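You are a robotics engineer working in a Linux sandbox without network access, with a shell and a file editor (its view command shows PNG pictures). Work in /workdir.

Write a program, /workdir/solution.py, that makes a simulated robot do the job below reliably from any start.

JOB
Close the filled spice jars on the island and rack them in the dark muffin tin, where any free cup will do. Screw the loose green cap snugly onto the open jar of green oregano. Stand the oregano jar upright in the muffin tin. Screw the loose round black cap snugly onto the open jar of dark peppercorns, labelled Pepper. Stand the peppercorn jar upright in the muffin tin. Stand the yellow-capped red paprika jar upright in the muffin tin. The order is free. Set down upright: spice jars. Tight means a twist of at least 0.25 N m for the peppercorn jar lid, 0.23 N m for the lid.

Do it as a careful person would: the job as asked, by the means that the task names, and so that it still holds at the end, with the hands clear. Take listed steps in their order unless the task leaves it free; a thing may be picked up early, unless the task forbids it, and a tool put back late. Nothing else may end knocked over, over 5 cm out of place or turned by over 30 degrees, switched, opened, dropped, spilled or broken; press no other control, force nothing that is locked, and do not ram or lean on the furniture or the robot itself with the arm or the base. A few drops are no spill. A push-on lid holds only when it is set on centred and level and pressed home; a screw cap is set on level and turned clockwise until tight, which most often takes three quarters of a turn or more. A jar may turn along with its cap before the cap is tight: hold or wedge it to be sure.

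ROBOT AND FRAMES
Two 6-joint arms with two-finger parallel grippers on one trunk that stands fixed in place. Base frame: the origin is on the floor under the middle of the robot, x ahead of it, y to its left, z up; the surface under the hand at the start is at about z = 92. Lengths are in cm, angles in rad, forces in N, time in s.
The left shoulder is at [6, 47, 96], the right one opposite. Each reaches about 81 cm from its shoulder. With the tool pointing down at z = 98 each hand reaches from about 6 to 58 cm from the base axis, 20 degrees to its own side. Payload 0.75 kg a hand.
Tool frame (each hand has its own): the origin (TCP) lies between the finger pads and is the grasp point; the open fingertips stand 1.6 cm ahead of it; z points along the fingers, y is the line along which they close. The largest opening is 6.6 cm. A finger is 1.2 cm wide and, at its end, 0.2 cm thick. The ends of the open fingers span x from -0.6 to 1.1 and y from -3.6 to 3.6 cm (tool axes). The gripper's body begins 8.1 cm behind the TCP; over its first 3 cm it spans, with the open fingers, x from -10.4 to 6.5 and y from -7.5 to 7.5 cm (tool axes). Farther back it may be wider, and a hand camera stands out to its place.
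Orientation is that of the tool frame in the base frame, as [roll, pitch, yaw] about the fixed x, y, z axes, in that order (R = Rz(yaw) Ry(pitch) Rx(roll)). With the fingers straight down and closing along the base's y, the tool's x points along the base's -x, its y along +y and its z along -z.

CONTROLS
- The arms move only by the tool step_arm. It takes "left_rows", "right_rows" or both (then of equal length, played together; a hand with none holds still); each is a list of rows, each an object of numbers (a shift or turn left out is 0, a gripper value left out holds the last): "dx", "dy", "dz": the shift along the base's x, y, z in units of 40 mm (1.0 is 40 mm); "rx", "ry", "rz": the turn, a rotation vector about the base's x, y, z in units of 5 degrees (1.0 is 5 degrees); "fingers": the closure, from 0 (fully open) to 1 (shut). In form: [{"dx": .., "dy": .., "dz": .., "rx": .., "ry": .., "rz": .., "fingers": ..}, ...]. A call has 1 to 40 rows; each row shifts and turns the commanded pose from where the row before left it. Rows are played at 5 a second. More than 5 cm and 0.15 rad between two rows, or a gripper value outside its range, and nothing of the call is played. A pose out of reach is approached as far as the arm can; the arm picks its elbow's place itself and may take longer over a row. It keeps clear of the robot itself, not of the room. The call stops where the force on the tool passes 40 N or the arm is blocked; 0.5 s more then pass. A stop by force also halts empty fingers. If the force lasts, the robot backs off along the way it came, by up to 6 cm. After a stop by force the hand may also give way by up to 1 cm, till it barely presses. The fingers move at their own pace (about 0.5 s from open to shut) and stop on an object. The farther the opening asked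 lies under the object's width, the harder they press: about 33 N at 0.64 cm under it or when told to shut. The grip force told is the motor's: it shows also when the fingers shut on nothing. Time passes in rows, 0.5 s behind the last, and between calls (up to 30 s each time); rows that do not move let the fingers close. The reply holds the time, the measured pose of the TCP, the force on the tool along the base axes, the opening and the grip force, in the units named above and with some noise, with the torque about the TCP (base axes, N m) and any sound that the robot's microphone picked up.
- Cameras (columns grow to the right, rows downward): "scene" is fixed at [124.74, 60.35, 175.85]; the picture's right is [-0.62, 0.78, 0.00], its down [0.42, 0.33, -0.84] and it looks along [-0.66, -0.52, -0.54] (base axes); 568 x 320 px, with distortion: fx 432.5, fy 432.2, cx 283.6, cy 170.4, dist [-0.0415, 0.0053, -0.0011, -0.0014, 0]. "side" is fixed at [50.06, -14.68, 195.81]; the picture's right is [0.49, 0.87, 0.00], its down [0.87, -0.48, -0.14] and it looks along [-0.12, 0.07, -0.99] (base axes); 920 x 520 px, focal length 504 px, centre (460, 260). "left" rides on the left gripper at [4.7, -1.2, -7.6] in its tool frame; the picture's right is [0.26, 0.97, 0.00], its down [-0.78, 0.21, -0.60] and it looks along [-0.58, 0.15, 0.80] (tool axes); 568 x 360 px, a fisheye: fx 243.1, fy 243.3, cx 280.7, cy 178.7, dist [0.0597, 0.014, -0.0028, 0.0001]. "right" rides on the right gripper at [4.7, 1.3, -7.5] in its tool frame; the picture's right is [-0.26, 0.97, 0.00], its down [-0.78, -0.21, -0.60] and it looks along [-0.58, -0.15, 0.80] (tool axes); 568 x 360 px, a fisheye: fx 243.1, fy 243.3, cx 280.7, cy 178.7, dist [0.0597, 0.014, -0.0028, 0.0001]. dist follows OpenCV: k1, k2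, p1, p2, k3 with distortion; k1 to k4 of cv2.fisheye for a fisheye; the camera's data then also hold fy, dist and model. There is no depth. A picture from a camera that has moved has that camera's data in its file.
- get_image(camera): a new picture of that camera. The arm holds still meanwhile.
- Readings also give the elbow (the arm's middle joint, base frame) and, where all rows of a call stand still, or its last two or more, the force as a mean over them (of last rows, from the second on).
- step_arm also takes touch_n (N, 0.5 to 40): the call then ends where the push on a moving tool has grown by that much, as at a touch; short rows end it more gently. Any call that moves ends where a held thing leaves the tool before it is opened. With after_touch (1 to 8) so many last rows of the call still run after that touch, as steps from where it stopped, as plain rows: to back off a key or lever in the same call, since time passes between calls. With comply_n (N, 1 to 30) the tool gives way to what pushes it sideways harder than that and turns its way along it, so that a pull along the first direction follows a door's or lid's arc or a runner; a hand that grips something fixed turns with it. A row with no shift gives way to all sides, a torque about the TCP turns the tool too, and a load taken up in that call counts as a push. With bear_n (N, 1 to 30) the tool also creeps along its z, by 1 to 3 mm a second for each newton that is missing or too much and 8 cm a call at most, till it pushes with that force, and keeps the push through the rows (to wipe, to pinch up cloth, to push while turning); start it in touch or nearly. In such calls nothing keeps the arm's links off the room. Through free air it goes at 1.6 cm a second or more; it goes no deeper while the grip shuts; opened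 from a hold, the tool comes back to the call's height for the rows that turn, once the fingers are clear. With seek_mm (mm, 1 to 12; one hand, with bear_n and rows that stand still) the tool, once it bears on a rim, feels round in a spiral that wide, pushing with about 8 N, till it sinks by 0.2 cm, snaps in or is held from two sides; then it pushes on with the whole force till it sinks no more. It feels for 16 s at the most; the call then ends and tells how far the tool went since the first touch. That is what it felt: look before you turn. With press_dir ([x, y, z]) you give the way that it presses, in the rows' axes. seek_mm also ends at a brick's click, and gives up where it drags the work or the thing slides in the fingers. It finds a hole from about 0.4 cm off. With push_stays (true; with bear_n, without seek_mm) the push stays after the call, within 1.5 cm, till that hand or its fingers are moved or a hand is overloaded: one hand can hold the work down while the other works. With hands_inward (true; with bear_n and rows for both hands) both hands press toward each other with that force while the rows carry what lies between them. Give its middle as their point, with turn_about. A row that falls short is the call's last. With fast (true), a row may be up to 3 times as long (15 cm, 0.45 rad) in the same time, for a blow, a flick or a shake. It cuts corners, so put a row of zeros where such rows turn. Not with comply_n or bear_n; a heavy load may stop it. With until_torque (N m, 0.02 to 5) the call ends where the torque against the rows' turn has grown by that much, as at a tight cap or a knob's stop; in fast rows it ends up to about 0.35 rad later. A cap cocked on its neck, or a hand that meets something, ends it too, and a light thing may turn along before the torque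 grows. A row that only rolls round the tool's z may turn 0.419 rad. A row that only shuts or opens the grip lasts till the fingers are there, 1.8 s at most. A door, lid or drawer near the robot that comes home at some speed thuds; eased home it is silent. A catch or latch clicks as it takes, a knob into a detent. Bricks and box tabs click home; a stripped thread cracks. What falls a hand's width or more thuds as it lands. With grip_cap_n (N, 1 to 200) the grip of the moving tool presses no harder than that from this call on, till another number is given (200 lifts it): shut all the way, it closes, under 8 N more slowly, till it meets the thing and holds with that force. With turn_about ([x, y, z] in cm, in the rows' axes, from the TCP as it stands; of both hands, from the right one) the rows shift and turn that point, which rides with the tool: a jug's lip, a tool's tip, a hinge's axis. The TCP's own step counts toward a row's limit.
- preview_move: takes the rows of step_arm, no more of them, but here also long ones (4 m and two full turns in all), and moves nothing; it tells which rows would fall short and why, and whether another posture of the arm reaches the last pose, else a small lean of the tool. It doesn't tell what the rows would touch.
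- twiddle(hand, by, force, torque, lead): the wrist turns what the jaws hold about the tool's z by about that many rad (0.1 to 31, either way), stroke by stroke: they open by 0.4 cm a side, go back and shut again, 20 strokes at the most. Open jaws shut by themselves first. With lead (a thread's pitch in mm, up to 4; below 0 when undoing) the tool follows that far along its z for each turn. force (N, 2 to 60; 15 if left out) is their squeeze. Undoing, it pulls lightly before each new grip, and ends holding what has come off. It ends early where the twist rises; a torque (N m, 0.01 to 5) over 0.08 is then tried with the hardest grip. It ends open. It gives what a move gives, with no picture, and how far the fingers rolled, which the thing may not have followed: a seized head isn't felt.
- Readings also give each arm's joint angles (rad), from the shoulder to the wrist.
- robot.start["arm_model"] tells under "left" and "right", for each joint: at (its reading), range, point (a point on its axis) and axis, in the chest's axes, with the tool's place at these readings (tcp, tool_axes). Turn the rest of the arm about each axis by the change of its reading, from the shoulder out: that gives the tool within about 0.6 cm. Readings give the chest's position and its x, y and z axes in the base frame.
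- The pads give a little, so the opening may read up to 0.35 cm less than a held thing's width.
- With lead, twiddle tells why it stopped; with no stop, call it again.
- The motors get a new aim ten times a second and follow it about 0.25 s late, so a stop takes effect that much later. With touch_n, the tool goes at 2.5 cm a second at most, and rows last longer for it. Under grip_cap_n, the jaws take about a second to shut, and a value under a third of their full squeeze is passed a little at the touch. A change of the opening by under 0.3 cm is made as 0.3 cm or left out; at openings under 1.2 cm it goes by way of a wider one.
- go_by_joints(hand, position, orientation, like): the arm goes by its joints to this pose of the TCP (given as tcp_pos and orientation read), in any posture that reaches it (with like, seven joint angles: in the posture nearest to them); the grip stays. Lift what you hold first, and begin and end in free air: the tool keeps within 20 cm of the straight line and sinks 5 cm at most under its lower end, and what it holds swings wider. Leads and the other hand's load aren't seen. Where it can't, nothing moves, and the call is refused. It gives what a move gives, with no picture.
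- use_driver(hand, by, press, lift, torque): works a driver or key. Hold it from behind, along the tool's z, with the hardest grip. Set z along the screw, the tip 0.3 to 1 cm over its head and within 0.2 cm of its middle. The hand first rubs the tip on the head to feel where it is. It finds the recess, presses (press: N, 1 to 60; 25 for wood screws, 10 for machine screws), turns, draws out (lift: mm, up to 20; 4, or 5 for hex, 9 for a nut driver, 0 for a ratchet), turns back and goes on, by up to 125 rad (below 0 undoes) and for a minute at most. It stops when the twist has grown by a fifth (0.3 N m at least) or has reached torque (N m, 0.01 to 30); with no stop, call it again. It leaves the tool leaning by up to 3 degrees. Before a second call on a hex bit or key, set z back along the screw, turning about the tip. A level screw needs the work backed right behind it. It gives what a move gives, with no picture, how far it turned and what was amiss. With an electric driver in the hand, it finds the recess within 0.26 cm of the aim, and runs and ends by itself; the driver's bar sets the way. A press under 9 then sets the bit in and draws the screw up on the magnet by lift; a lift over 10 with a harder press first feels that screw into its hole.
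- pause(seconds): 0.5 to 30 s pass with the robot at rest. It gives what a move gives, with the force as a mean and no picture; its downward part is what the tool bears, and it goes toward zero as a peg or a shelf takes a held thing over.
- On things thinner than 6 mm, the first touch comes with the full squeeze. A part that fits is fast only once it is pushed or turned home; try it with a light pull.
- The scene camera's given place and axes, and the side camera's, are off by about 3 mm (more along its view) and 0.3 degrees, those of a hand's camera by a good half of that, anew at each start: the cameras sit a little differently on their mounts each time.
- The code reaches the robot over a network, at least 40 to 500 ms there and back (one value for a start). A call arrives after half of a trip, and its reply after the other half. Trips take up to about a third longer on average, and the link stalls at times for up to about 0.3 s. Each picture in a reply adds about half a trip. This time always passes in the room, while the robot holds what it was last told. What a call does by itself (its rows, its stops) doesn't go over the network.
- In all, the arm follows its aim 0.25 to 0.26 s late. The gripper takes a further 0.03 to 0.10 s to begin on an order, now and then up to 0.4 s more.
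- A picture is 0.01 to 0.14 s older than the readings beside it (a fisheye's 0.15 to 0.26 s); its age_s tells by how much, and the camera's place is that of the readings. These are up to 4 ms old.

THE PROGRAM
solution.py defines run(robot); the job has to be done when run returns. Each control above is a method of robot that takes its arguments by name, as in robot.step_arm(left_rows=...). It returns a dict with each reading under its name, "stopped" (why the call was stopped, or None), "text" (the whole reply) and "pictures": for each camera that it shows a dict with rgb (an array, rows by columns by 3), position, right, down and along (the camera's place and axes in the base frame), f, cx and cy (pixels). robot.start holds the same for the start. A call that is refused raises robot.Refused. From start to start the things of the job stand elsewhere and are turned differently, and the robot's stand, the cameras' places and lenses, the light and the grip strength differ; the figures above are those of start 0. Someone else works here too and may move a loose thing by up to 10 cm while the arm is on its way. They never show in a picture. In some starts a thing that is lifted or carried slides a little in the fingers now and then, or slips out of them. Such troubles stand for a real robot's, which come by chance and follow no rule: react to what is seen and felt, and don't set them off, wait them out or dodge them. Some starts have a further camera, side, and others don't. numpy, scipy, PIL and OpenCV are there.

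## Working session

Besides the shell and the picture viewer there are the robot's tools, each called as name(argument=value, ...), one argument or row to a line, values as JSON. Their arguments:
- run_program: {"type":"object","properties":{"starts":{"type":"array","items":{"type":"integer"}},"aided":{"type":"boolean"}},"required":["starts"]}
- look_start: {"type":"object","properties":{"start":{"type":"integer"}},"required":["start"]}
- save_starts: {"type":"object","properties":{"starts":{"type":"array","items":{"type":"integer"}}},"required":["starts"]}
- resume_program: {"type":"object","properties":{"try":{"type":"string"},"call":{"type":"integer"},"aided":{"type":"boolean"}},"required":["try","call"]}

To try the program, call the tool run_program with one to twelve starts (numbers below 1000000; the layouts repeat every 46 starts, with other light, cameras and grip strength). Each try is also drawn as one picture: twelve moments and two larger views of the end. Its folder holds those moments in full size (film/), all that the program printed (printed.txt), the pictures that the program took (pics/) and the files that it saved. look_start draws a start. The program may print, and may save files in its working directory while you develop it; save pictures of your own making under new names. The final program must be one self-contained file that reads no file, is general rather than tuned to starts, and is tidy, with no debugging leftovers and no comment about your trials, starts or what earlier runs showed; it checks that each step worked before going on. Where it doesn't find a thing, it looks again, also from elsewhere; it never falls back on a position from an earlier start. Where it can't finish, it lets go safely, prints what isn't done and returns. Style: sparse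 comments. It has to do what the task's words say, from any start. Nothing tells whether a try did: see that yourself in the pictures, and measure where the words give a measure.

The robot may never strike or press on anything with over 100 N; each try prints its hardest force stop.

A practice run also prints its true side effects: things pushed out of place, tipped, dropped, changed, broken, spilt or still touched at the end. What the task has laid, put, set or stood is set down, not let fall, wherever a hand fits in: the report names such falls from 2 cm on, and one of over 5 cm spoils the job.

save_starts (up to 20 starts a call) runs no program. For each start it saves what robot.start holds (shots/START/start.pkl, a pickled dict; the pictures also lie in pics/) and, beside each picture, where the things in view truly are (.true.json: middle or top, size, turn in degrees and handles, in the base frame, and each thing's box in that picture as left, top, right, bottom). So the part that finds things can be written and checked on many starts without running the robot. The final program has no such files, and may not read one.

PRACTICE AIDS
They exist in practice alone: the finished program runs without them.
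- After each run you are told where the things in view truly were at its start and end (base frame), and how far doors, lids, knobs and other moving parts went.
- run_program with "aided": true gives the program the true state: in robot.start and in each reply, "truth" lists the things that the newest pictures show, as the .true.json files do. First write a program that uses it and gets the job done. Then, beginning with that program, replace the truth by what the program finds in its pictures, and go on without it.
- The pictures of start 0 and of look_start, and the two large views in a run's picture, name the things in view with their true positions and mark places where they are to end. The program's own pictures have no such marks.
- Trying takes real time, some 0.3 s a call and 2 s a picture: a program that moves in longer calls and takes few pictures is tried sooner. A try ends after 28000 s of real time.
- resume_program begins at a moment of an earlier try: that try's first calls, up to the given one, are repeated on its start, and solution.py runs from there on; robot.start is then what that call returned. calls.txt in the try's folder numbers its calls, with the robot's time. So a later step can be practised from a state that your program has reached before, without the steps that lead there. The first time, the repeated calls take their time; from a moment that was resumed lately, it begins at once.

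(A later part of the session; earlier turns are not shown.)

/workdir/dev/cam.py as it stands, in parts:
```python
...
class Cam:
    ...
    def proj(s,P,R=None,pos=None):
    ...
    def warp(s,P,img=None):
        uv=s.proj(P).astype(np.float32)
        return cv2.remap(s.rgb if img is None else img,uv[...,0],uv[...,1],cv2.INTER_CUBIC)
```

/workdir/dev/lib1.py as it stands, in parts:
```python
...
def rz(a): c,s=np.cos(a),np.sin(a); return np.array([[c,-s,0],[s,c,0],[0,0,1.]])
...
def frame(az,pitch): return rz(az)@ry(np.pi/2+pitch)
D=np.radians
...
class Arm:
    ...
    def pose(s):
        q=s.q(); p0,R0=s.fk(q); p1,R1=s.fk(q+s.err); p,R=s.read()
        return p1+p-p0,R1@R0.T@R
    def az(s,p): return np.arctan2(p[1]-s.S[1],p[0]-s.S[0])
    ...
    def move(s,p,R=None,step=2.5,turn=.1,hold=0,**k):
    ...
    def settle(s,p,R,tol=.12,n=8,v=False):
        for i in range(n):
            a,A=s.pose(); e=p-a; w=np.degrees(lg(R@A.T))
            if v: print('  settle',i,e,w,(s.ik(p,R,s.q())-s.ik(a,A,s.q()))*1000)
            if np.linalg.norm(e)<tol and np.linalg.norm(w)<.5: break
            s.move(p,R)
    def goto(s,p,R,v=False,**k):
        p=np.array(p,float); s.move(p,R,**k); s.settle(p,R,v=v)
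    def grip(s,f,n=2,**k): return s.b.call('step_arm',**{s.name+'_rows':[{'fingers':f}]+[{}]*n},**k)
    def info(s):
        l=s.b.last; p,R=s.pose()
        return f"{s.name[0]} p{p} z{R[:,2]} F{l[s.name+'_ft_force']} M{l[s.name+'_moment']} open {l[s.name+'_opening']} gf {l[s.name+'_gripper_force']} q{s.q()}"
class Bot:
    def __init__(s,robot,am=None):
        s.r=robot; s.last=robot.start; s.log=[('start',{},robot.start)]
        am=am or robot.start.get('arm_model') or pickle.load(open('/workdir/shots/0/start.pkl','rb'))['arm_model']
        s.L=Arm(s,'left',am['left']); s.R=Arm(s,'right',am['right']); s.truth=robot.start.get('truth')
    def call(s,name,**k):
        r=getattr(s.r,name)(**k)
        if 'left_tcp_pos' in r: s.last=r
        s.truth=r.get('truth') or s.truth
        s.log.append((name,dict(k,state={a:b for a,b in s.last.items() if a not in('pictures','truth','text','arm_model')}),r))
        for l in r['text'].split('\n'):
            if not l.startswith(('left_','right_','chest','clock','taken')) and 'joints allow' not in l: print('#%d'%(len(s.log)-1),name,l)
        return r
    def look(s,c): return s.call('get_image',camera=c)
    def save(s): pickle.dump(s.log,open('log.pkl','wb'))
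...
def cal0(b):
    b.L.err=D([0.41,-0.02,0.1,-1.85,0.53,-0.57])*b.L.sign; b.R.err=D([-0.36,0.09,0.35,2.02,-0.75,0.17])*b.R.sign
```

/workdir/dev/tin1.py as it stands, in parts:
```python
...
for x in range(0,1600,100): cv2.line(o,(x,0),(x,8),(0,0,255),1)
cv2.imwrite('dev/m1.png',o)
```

resume_program(
  try="006_start0",
  call=57,
  aided=true,
)

```text
start 0: the program ran to its end; ended at 150 s after 76 calls; force stops 0; side effects: spice tipped; picture: runs/009_start0/film.png
truly, at the start (base frame, cm): spice jar middle [40.9, 16.2, 97.0], turned 44.0 degrees; muffin tin middle [63.3, 3.1, 93.6], turned -97.0 degrees; peppercorn jar middle [38.6, -15.5, 98.1], turned 143.0 degrees; spice jar middle [37.6, -23.7, 97.0], turned 14.0 degrees; lid middle [37.6, -23.7, 101.4], turned 14.0 degrees; lid middle [35.0, 5.0, 92.9], turned -90.0 degrees; peppercorn jar lid middle [35.0, -9.0, 93.1], turned -90.0 degrees; left island drawer middle [46.4, 21.0, 77.6], slid to 0.0 (shut 0.0, open 37.0)
truly, at the end (base frame, cm): spice jar middle [46.9, 20.7, 94.2], turned 27.0 degrees; muffin tin middle [63.4, 3.1, 93.6], turned -98.0 degrees; peppercorn jar middle [38.6, -15.5, 98.1], turned 143.0 degrees; spice jar middle [37.6, -23.7, 97.0], turned 14.0 degrees; lid middle [37.8, 19.9, 92.9], turned -151.0 degrees; lid middle [37.6, -23.7, 101.4], turned 14.0 degrees; peppercorn jar lid middle [35.0, -9.0, 93.1], turned -90.0 degrees; middle island drawer middle [46.4, -33.0, 77.6], slid to 0.0 (shut 0.0, open 37.0); lavender sprig middle [76.7, 37.5, 92.4], turned 10.0 degrees
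truly, parts that move: left island drawer slides from 0 (shut) to 370 (open) mm: 0 at the start, 0 to 0 on the way, 0 at the end; middle island drawer slides from 0 (shut) to 370 (open) mm: 0 at the start, 0 to 0 on the way, 0 at the end
w 16 (row 16: joint 6 at its end (1 is at the shoulder); short by 0.1 cm and 0.105 rad)
#53 step_arm left hand out of reach, approached as far as the arm can: row 1 (row 1: joint 6 at its end (1 is at the shoulder); short by 0.3 cm and 0.087 rad)
#54 step_arm left hand out of reach, approached as far as the arm can: row 1 (row 1: joint 6 at its end (1 is at the shoulder); short by 0.3 cm and 0.087 rad)
#55 step_arm left hand out of reach, approached as far as the arm can: row 1 (row 1: joint 6 at its end (1 is at the shoulder); short by 0.3 cm and 0.087 rad)
#56 step_arm left hand out of reach, approached as far as the arm can: row 1 (row 1: joint 6 at its end (1 is at the shoulder); short by 0.3 cm and 0.087 rad)
#57 step_arm left hand out of reach, approached as far as the arm can: row 1 (row 1: joint 6 at its end (1 is at the shoulder); short by 0.3 cm and 0.087 rad)
#58 step_arm left hand out of reach, approached as far as the arm can: row 1 (row 1: joint 6 at its end (1 is at the shoulder); short by 0.2 cm and 0.087 rad)
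#59 step_arm left hand out of reach, approached as far as the arm can: row 1 (row 1: joint 6 at its end (1 is at the shoulder); short by 0.3 cm and 0.087 rad)
#60 step_arm left hand out of reach, approached as far as the arm can: row 1 (row 1: joint 6 at its end (1 is at the shoulder); short by 1.4 cm and 0.087 rad)
regrip [40.41 14.82 93.7 ] [0.12 0.01] Fz 8.0 Mz 0.0 q7 3.05 0.0 [([37.8, 19.9, 92.9], -151.0, 180)]
#64 step_arm left hand out of reach, approached as far as the arm can: row 1 (row 1: joint 6 at its end (1 is at the shoulder); short by 0.0 cm and 0.122 rad)
turn [40.39 14.83 93.7 ] [0.12 0.02] Fz 8.0 Mz 0.02 q7 3.05 0.0 [([37.8, 19.9, 92.9], -151.0, 180)]
#67 step_arm left hand out of reach, approached as far as the arm can: row 1 (row 1: joint 6 at its end (1 is at the shoulder); short by 0.0 cm and 0.122 rad)
turn [40.39 14.84 93.7 ] [0.12 0.02] Fz 7.6 Mz -0.02 q7 3.05 0.0 [([37.8, 19.9, 92.9], -151.0, 180)]
#70 step_arm left hand out of reach, approached as far as the arm can: row 1 (row 1: joint 6 at its end (1 is at the shoulder); short by 0.0 cm and 0.122 rad)
turn [40.39 14.83 93.7 ] [0.12 0.02] Fz 10.0 Mz 0.01 q7 3.05 0.0 [([37.8, 19.9, 92.9], -151.0, 180)]
#73 step_arm left hand out of reach, approached as far as the arm can: row 1 (row 1: joint 6 at its end (1 is at the shoulder); short by 0.0 cm and 0.122 rad)
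turn [40.4  14.83 93.7 ] [0.12 0.02] Fz 16.0 Mz 0.07 q7 3.05 0.0 [([37.8, 19.9, 92.9], -151.0, 180)]
```

```bash
cd /workdir; head -22 runs/009_start0/printed.txt | cut -c1-220
```

```text
bear [ 41.09  16.28 103.81] [ 0.02 -0.02] Fz 30.3 Mz -0.01 q7 -1.50 3.83 [([40.8, 16.2, 97.0], 44.0, 1), ([40.9, 15.6, 102.8], 11.0, 3)]
turn [ 40.59  16.03 103.74] [-0. -0.] Fz 22.8 Mz 0.12 q7 -0.74 3.83 [([40.6, 16.2, 97.0], 7.0, 0), ([40.3, 15.7, 102.8], -33.0, 5)]
turn [ 40.98  16.48 103.64] [0.02 0.03] Fz 14.7 Mz 0.18 q7 0.03 3.83 [([41.3, 16.6, 97.0], -32.0, 0), ([40.8, 16.4, 102.7], -76.0, 7)]
turn [ 41.32  16.53 103.56] [0.05 0.05] Fz 32.1 Mz 0.21 q7 0.81 3.8 [([41.9, 16.4, 97.0], -71.0, 1), ([41.4, 16.6, 102.7], -120.0, 7)]
turn [ 41.44  16.27 103.64] [0.07 0.04] Fz 25.0 Mz 0.16 q7 1.58 3.8 [([42.0, 15.7, 97.0], -111.0, 2), ([41.7, 16.2, 102.9], -164.0, 4)]
open [ 41.24  16.18 103.57] [0.07 0.04] Fz 25.1 Mz 0.1 q7 1.59 5.02 [([42.1, 15.4, 97.1], -111.0, 4), ([40.9, 17.5, 100.8], -148.0, 76)]
regrip [ 41.32  16.24 103.56] [-0.01  0.  ] Fz 1.5 Mz 0.01 q7 -1.50 0.0 [([37.8, 19.9, 92.9], -151.0, 180)]
turn [ 41.36  16.1  100.39] [-0.02  0.01] Fz 6.7 Mz 0.04 q7 -0.72 0.0 [([37.8, 19.9, 92.9], -151.0, 180)]
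turn [41.12 16.03 96.76] [-0.03  0.04] Fz 5.9 Mz 0.06 q7 0.05 0.0 [([37.8, 19.9, 92.9], -151.0, 180)]
turn [41.14 16.16 93.71] [-0.01  0.06] Fz 15.9 Mz 0.01 q7 0.83 0.0 [([37.8, 19.9, 92.9], -151.0, 180)]
turn [41.34 16.07 93.68] [0.04 0.06] Fz 26.3 Mz 0.1 q7 1.59 0.0 [([37.8, 19.9, 92.9], -151.0, 180)]
open [41.35 16.09 93.71] [0.04 0.05] Fz 2.9 Mz 0.01 q7 1.60 4.92 [([37.8, 19.9, 92.9], -151.0, 180)]
#52 step_arm left hand out of reach, approached as far as the arm can: row 16 (row 16: joint 6 at its end (1 is at the shoulder); short by 0.1 cm and 0.105 rad)
#53 step_arm left hand out of reach, approached as far as the arm can: row 1 (row 1: joint 6 at its end (1 is at the shoulder); short by 0.3 cm and 0.087 rad)
#54 step_arm left hand out of reach, approached as far as the arm can: row 1 (row 1: joint 6 at its end (1 is at the shoulder); short by 0.3 cm and 0.087 rad)
#55 step_arm left hand out of reach, approached as far as the arm can: row 1 (row 1: joint 6 at its end (1 is at the shoulder); short by 0.3 cm and 0.087 rad)
#56 step_arm left hand out of reach, approached as far as the arm can: row 1 (row 1: joint 6 at its end (1 is at the shoulder); short by 0.3 cm and 0.087 rad)
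#57 step_arm left hand out of reach, approached as far as the arm can: row 1 (row 1: joint 6 at its end (1 is at the shoulder); short by 0.3 cm and 0.087 rad)
#58 step_arm left hand out of reach, approached as far as the arm can: row 1 (row 1: joint 6 at its end (1 is at the shoulder); short by 0.2 cm and 0.087 rad)
#59 step_arm left hand out of reach, approached as far as the arm can: row 1 (row 1: joint 6 at its end (1 is at the shoulder); short by 0.3 cm and 0.087 rad)
#60 step_arm left hand out of reach, approached as far as the arm can: row 1 (row 1: joint 6 at its end (1 is at the shoulder); short by 1.4 cm and 0.087 rad)
regrip [40.41 14.82 93.7 ] [0.12 0.01] Fz 8.0 Mz 0.0 q7 3.05 0.0 [([37.8, 19.9, 92.9], -151.0, 180)]
```

```bash
cd /workdir; cat > dev/e6.py <<'E'
def run(robot):
    b=Bot(robot); cal0(b); L,R=b.L,b.R
    try:
        L.move([25,45,114],frame(D(0),D(90)))
        p=np.array([35,-42,116.]); R.move(p,frame(R.az(p),D(90)))
        p=np.array([52,-38,114.])
        for pit in (60,45,30,20,15,10,5,0):
            R.move(p,frame(R.az(p),D(pit))); print(pit,R.info())
        F=frame(R.az(p),0)
        R.goto(p,F); b.look('side'); print(R.info())
        R.move(p,F@rz(D(90))); R.settle(p,F@rz(D(90))); b.look('side'); print(R.info())
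        R.move(p,F); R.grip(.35); b.look('side'); print(R.info())
    finally: b.save()
E
cat dev/lib1.py dev/e6.py > solution.py
```

```text
(no output)
```

run_program(
  starts=[0],
  aided=true,
)

```text
start 0: the program ran to its end; ended at 30 s after 20 calls; force stops 0; side effects: none; picture: runs/010_start0/film.png
truly, at the start (base frame, cm): spice jar middle [40.9, 16.2, 97.0], turned 44.0 degrees; muffin tin middle [63.3, 3.1, 93.6], turned -97.0 degrees; peppercorn jar middle [38.6, -15.5, 98.1], turned 143.0 degrees; spice jar middle [37.6, -23.7, 97.0], turned 14.0 degrees; lid middle [37.6, -23.7, 101.4], turned 14.0 degrees; lid middle [35.0, 5.0, 92.9], turned -90.0 degrees; peppercorn jar lid middle [35.0, -9.0, 93.1], turned -90.0 degrees; left island drawer middle [46.4, 21.0, 77.6], slid to 0.0 (shut 0.0, open 37.0)
truly, at the end (base frame, cm): spice jar middle [40.9, 16.2, 97.0], turned 44.0 degrees; muffin tin middle [63.3, 3.1, 93.6], turned -97.0 degrees; peppercorn jar middle [38.6, -15.5, 98.1], turned 143.0 degrees; spice jar middle [37.6, -23.7, 97.0], turned 14.0 degrees; grill dial middle [60.7, -51.3, 97.3], turned to 0.0 degrees (shut 0.0, open 230.0); lid middle [37.6, -23.7, 101.4], turned 14.0 degrees; chicken drumstick middle [74.1, -45.2, 106.6]; chicken thigh middle [74.8, -34.1, 106.5]; chicken drumstick middle [82.1, -34.6, 106.6]; chicken thigh middle [79.7, -51.8, 106.6]; grill plate middle [85.8, -42.8, 104.8], turned -90.0 degrees; electric grill middle [85.8, -42.8, 98.0], turned -90.0 degrees; middle island drawer middle [46.4, -33.0, 77.6], slid to 0.0 (shut 0.0, open 37.0); corn cob middle [89.6, -42.6, 107.6], turned -90.0 degrees; peppercorn jar lid middle [35.0, -9.0, 93.1], turned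 -90.0 degrees
truly, parts that move: left island drawer slides from 0 (shut) to 370 (open) mm: 0 at the start, 0 to 0 on the way, 0 at the end; grill dial turns from 0 (shut) to 230 (open) degrees: 0 at the start, 0 to 0 on the way, 0 at the end; middle island drawer slides from 0 (shut) to 370 (open) mm: 0 at the start, 0 to 0 on the way, 0 at the end
60 r p[ 51.93 -38.17 113.29] z[ 0.47  0.1  -0.88] F[-14.3, -3.8, -9.5] M[0.07, 0.3, 0.01] open 6.6 gf 0.0 q[ 0.19  0.05  1.34 -0.03  1.25 -0.01]
45 r p[ 52.08 -37.92 114.16] z[ 0.7   0.14 -0.71] F[15.8, 2.0, 9.2] M[-0.04, 0.34, -0.01] open 6.6 gf 0.1 q[ 0.2  -0.1   1.61 -0.04  0.86 -0.  ]
30 r p[ 51.88 -37.89 114.19] z[ 0.85  0.17 -0.5 ] F[14.1, 4.0, 5.4] M[-0.14, 0.21, -0.04] open 6.6 gf 0.1 q[ 0.2  -0.21  1.86 -0.03  0.45 -0.01]
20 r p[ 51.96 -38.05 114.05] z[ 0.92  0.18 -0.34] F[13.9, 4.1, 4.3] M[-0.15, 0.24, -0.01] open 6.6 gf 0.1 q[ 0.2  -0.24  2.   -0.05  0.17  0.02]
15 r p[ 52.04 -38.15 113.99] z[ 0.95  0.18 -0.26] F[15.0, 2.4, 2.4] M[-0.01, 0.25, -0.01] open 6.6 gf 0.0 q[ 0.2  -0.25  2.06  0.02  0.02 -0.06]
10 r p[ 52.   -37.93 113.82] z[ 0.97  0.19 -0.18] F[0.8, 1.2, 6.3] M[0.01, 0.26, -0.01] open 6.6 gf 0.1 q[ 0.2  -0.24  2.12 -0.03 -0.12 -0.01]
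5 r p[ 52.06 -37.92 113.89] z[ 0.98  0.19 -0.08] F[2.0, -0.1, 7.0] M[-0.12, 0.2, 0.04] open 6.6 gf 0.1 q[ 0.2  -0.23  2.16 -0.03 -0.28 -0.01]
0 r p[ 51.99 -38.01 114.06] z[ 0.98  0.2  -0.  ] F[0.6, 1.3, 6.7] M[-0.12, 0.25, 0.03] open 6.6 gf 0.0 q[ 0.2  -0.21  2.2  -0.05 -0.41  0.01]
r p[ 51.91 -37.96 114.03] z[ 0.98  0.19 -0.  ] F[13.4, 1.2, 0.7] M[-0.14, 0.34, 0.01] open 6.6 gf 0.1 q[ 0.2  -0.21  2.2  -0.03 -0.41 -0.01]
r p[ 52.06 -38.   114.05] z[0.98 0.19 0.01] F[3.6, 0.2, -5.5] M[-0.13, 0.31, 0.01] open 6.6 gf 0.1 q[ 0.2  -0.21  2.2  -0.05 -0.43  1.58]
r p[ 52.04 -38.21 114.2 ] z[ 0.98  0.21 -0.02] F[3.8, -2.2, -8.2] M[-0.03, -0.17, 0.11] open 4.29 gf 0.1 q[ 0.18 -0.22  2.19 -0.15 -0.38  0.11]
```

```bash
cd /workdir; cat > dev/grip.py <<'E'
import sys; sys.path.insert(0,'dev')
from cam import Cam; from lib1 import *; import cv2
L=pickle.load(open('runs/010_start0/log.pkl','rb'))
class Fake: pass
b=Fake(); b.L=Arm(b,'left',L[0][2]['arm_model']['left']); b.R=Arm(b,'right',L[0][2]['arm_model']['right']); cal0(b)
ims=[]
for k,(n,kw,r) in enumerate([l for l in L[1:] if 'side' in l[2]['pictures']][:2]):
    b.last=kw['state']; p,R=b.R.pose(); c=Cam(r['pictures']['side'])
    z,u=np.meshgrid(np.arange(-27,4,.025),np.arange(-12,9,.025) if k else np.arange(-9,9,.025))
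    P=p+z[...,None]*R[:,2]+u[...,None]*R[:,0 if k else 1]
    print((p-c.pos)@R)
    im=(255*(c.warp(P)[:,:,::-1]/255)**.55).astype(np.uint8).copy()
    for g in range(-26,4,2):
        x=int((g+27)*40); cv2.line(im,(x,0),(x,2000),(255,128,0) if g else (0,0,255),1); cv2.putText(im,str(g),(x+2,14),0,.5,(255,0,0),1)
    for g in range(-12,9,2):
        y=int((g-u[0,0])*40); cv2.line(im,(0,y),(2000,y),(255,128,0) if g else (0,0,255),1); cv2.putText(im,str(g),(2,y-2),0,.5,(255,0,0),1)
    ims.append(im)
cv2.imwrite('dev/m1.png',cv2.resize(np.vstack(ims),None,fx=.8,fy=.8,interpolation=cv2.INTER_AREA))
E
python3 dev/grip.py
```

```text
[ 81.76 -23.29  -2.51]
[-23.11 -81.79  -3.03]
```

View /workdir/dev/m1.png

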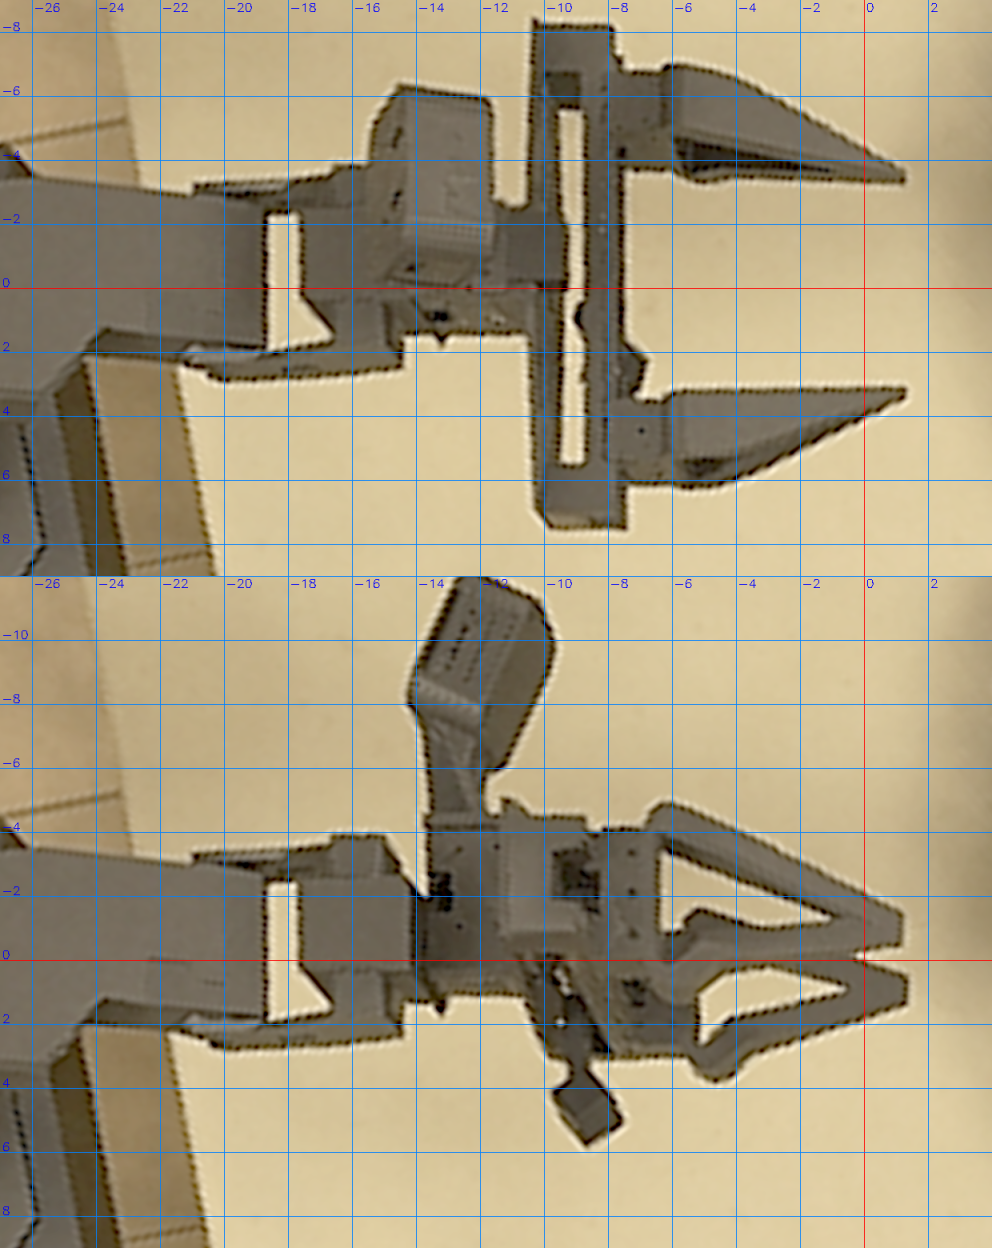

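```bash
cd /workdir
cat > dev/fing.py <<'E'
import sys; sys.path.insert(0,'dev')
from cam import *; import pickle
np.set_printoptions(precision=2,suppress=True,linewidth=170)
ims=[]
for s in range(54):
    d=pickle.load(open(f'shots/{s}/start.pkl','rb'))
    for h in ('left','right'):
        c=Cam(d['pictures'][h]); R=Rot.from_euler('xyz',d[h+'_orientation']).as_matrix()
        if s<6: print(s,h,(c.pos-d[h+'_tcp_pos'])@R,(R.T@c.R)[:,2],c.f,c.c,c.k,d[h+'_opening'])
        if s in (1,2,3):
            ims.append(cv2.resize(c.rgb[80:260,140:420,::-1],None,fx=2,fy=2,interpolation=cv2.INTER_CUBIC))
o=np.vstack([np.hstack(ims[0::2]),np.hstack(ims[1::2])]); cv2.imwrite('dev/m1.png',(255*(o/255)**.6).astype(np.uint8))
E
python3 dev/fing.py
```

```text
0 left [ 4.73 -1.17 -7.48] [-0.58  0.15  0.8 ] [243.1 243.3] [280.7 178.7] [ 0.06  0.01 -0.    0.  ] 6.6
0 right [ 4.73  1.27 -7.58] [-0.58 -0.15  0.8 ] [243.1 243.3] [280.7 178.7] [ 0.06  0.01 -0.    0.  ] 6.6
1 left [ 4.62 -1.23 -7.45] [-0.58  0.15  0.8 ] [243.1 243.3] [280.7 178.7] [ 0.06  0.01 -0.    0.  ] 6.61
1 right [ 4.65  1.26 -7.61] [-0.58 -0.15  0.8 ] [243.1 243.3] [280.7 178.7] [ 0.06  0.01 -0.    0.  ] 6.61
2 left [ 4.79 -1.17 -7.41] [-0.58  0.15  0.8 ] [243.1 243.3] [280.7 178.7] [ 0.06  0.01 -0.    0.  ] 6.61
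2 right [ 4.73  1.3  -7.6 ] [-0.58 -0.15  0.8 ] [243.1 243.3] [280.7 178.7] [ 0.06  0.01 -0.    0.  ] 6.61
3 left [ 4.63 -1.2  -7.42] [-0.58  0.15  0.8 ] [243.1 243.3] [280.7 178.7] [ 0.06  0.01 -0.    0.  ] 6.61
3 right [ 4.66  1.25 -7.6 ] [-0.58 -0.15  0.8 ] [243.1 243.3] [280.7 178.7] [ 0.06  0.01 -0.    0.  ] 6.61
4 left [ 4.74 -1.33 -7.45] [-0.58  0.15  0.8 ] [243.1 243.3] [280.7 178.7] [ 0.06  0.01 -0.    0.  ] 6.6
4 right [ 4.76  1.22 -7.6 ] [-0.58 -0.15  0.8 ] [243.1 243.3] [280.7 178.7] [ 0.06  0.01 -0.    0.  ] 6.6
5 left [ 4.67 -1.22 -7.47] [-0.58  0.15  0.8 ] [243.1 243.3] [280.7 178.7] [ 0.06  0.01 -0.    0.  ] 6.6
5 right [ 4.66  1.26 -7.59] [-0.58 -0.15  0.8 ] [243.1 243.3] [280.7 178.7] [ 0.06  0.01 -0.    0.  ] 6.6
```

View /workdir/dev/m1.png

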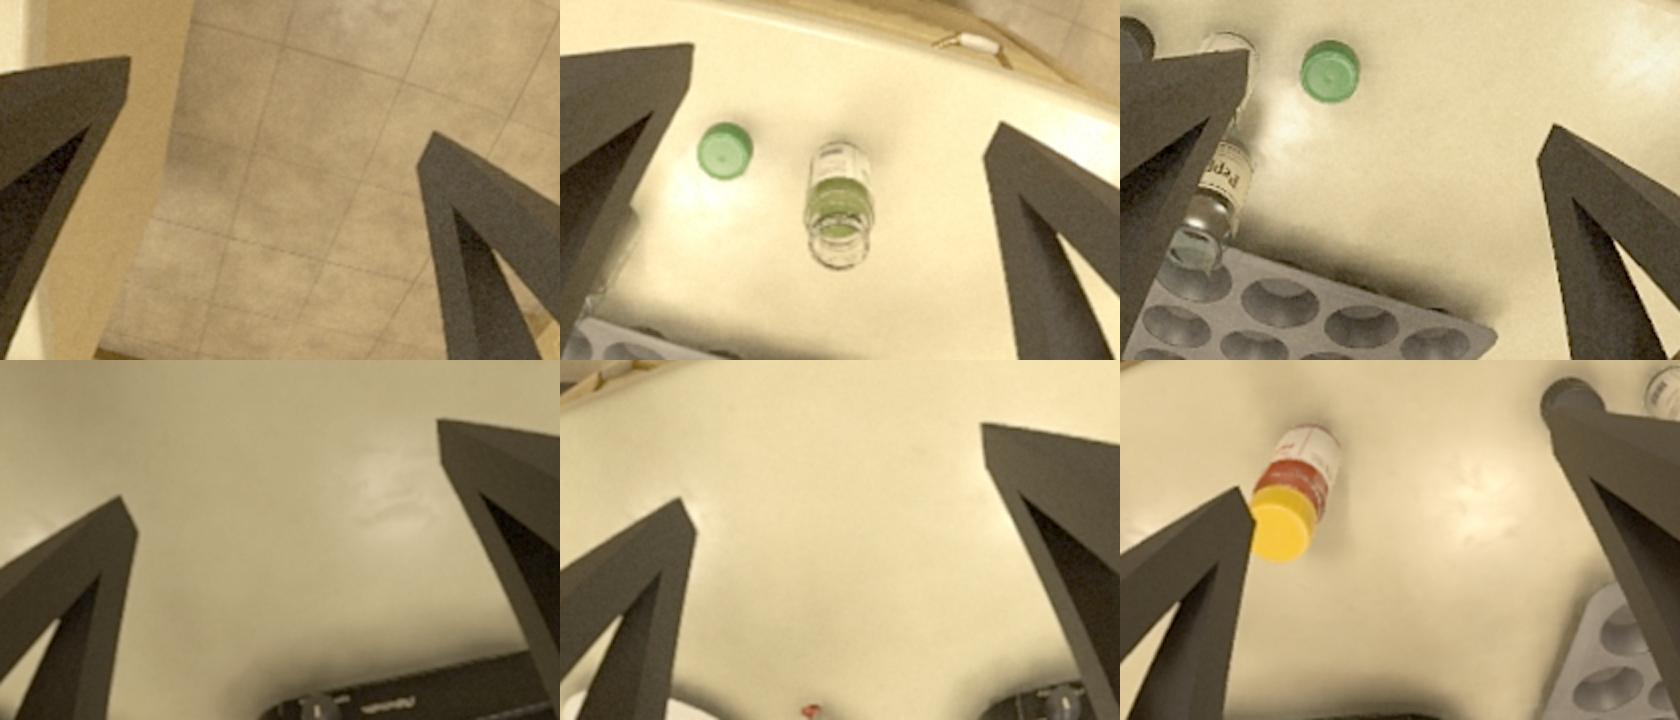

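```bash
cd /workdir; cat > dev/fing2.py <<'E'
import sys; sys.path.insert(0,'dev')
from cam import *; import pickle
from scipy import ndimage as ndi
from scipy.optimize import least_squares
np.set_printoptions(precision=3,suppress=True,linewidth=170)
def model(g,op):
    xb,xc,z,dy,sy,sx=g; P=[];T=[]
    for s in (-1,1):
        y=s*(op/2+dy); B=np.array([xb,y,z]); C=np.array([xc,y,z])
        for a,b in ((B+[.3*2.5,s*sy*2.5,-2.5],B),(B,C),(C,C+[-sx*2.5,0,-2.5])):
            t=np.linspace(.15,.85,8)[:,None]; P.append(a+(b-a)*t); T.append(np.tile((b-a)*s,(8,1)))
    return np.vstack(P),np.vstack(T)
C=[]
for s in range(54):
    d=pickle.load(open(f'shots/{s}/start.pkl','rb'))
    for h in ('left','right'):
        c=Cam(d['pictures'][h]); R=Rot.from_euler('xyz',d[h+'_orientation']).as_matrix()
        c.pos=(c.pos-d[h+'_tcp_pos'])@R; c.R=R.T@c.R; c.hand=h; c.g=ndi.gaussian_filter(c.rgb.mean(2)**.6,.7); C.append(c)
for h in ('left','right'):
    cs=[c for c in C if c.hand==h]; p=np.mean([c.pos for c in cs],0); R=Rot.from_matrix([c.R for c in cs]).mean().as_matrix(); print(h,p,np.std([c.pos for c in cs],0))
    for c in cs: c.pos=p; c.R=R
g=np.array([.6,-.6,1.5,0,.4,.3]); off=np.zeros((len(C),3))
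for rng in (14,10,6,4,2,2):
    P,T=model(g,6.6); obs=[]
    for c,o in zip(C,off):
        uv=c.proj(P-o); t=c.proj(P-o+.01*T)-uv; n=np.stack([t[:,1],-t[:,0]],1); n/=np.linalg.norm(n,axis=1,keepdims=True)
        if n[12]@(uv[36]-uv[12])<0: n=-n
        t=np.arange(-rng-1,rng+1.01,.25); U=uv[:,None]+t[:,None]*n[:,None]; pr=ndi.map_coordinates(c.g,[U[...,1],U[...,0]],order=1); d=pr[:,4:]-pr[:,:-4]
        k=d.argmax(1); obs.append((uv+t[2:-2][k][:,None]*n,n,d.max(1)>1))
    for it in range(6):
        P,T=model(g,6.6)
        for i,(c,(q,n,v)) in enumerate(zip(C,obs)):
            off[i]=least_squares(lambda o:np.r_[((c.proj(P-o)-q)*n).sum(1)*v,o],off[i],loss='cauchy',f_scale=.3*rng).x
        m=off.mean(0); off-=m
        def f(g):
            P,T=model(g,6.6); return np.concatenate([((c.proj(P-o)-q)*n).sum(1)*v for c,o,(q,n,v) in zip(C,off,obs)])
        r=least_squares(f,g,loss='cauchy',f_scale=.3*rng); g=r.x
    print(g,m,np.median(abs(r.fun)),off.std(0))
print(off[:2],off[0::2].mean(0),off[1::2].mean(0),abs(off).max(0)); print(np.median(r.fun.reshape(-1,6,8),0).round(1))
E
python3 dev/fing2.py
```

```text
left [ 4.719 -1.233 -7.439] [0.057 0.069 0.021]
right [ 4.714  1.254 -7.604] [0.042 0.042 0.017]
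[ 0.868 -0.103  1.595  0.034  0.082  0.173] [ 0.     0.025 -0.001] 0.7297092335949582 [0.142 0.111 0.181]
[ 0.827 -0.167  1.721  0.031  0.173  0.182] [ 0.     0.021 -0.   ] 0.4876137015419455 [0.128 0.107 0.203]
[ 0.813 -0.183  1.752  0.043  0.181  0.184] [ 0.     0.02  -0.001] 0.49074323431280453 [0.128 0.108 0.206]
[ 0.781 -0.222  1.827  0.07   0.183  0.187] [ 0.001  0.021 -0.002] 0.49346792866213635 [0.129 0.109 0.207]
[ 0.703 -0.318  2.015  0.139  0.187  0.191] [ 0.002  0.021 -0.004] 0.4893202224417975 [0.131 0.115 0.21 ]
[ 0.62  -0.42   2.213  0.21   0.187  0.192] [ 0.002  0.022 -0.004] 0.4973182404593625 [0.134 0.126 0.215]
[[-0.088 -0.057  0.004]
 [ 0.004  0.075 -0.26 ]] [-0.013 -0.055 -0.094] [0.013 0.055 0.094] [0.375 0.371 0.54 ]
[[ 0.6  0.5  0.2  0.  -0.2 -0.3 -0.5 -0.5]
 [ 0.5  0.4  0.4  0.3  0.4  0.3  0.3  0.3]
 [ 0.3  0.4  0.5  0.5  0.7  0.6  0.8  0.7]
 [ 1.1  0.6  0.4  0.4  0.1  0.  -0.2 -0.3]
 [-0.4 -0.5 -0.5 -0.5 -0.5 -0.5 -0.5 -0.5]
 [-0.6 -0.5 -0.4 -0.3 -0.3 -0.3 -0.1 -0.3]]
```

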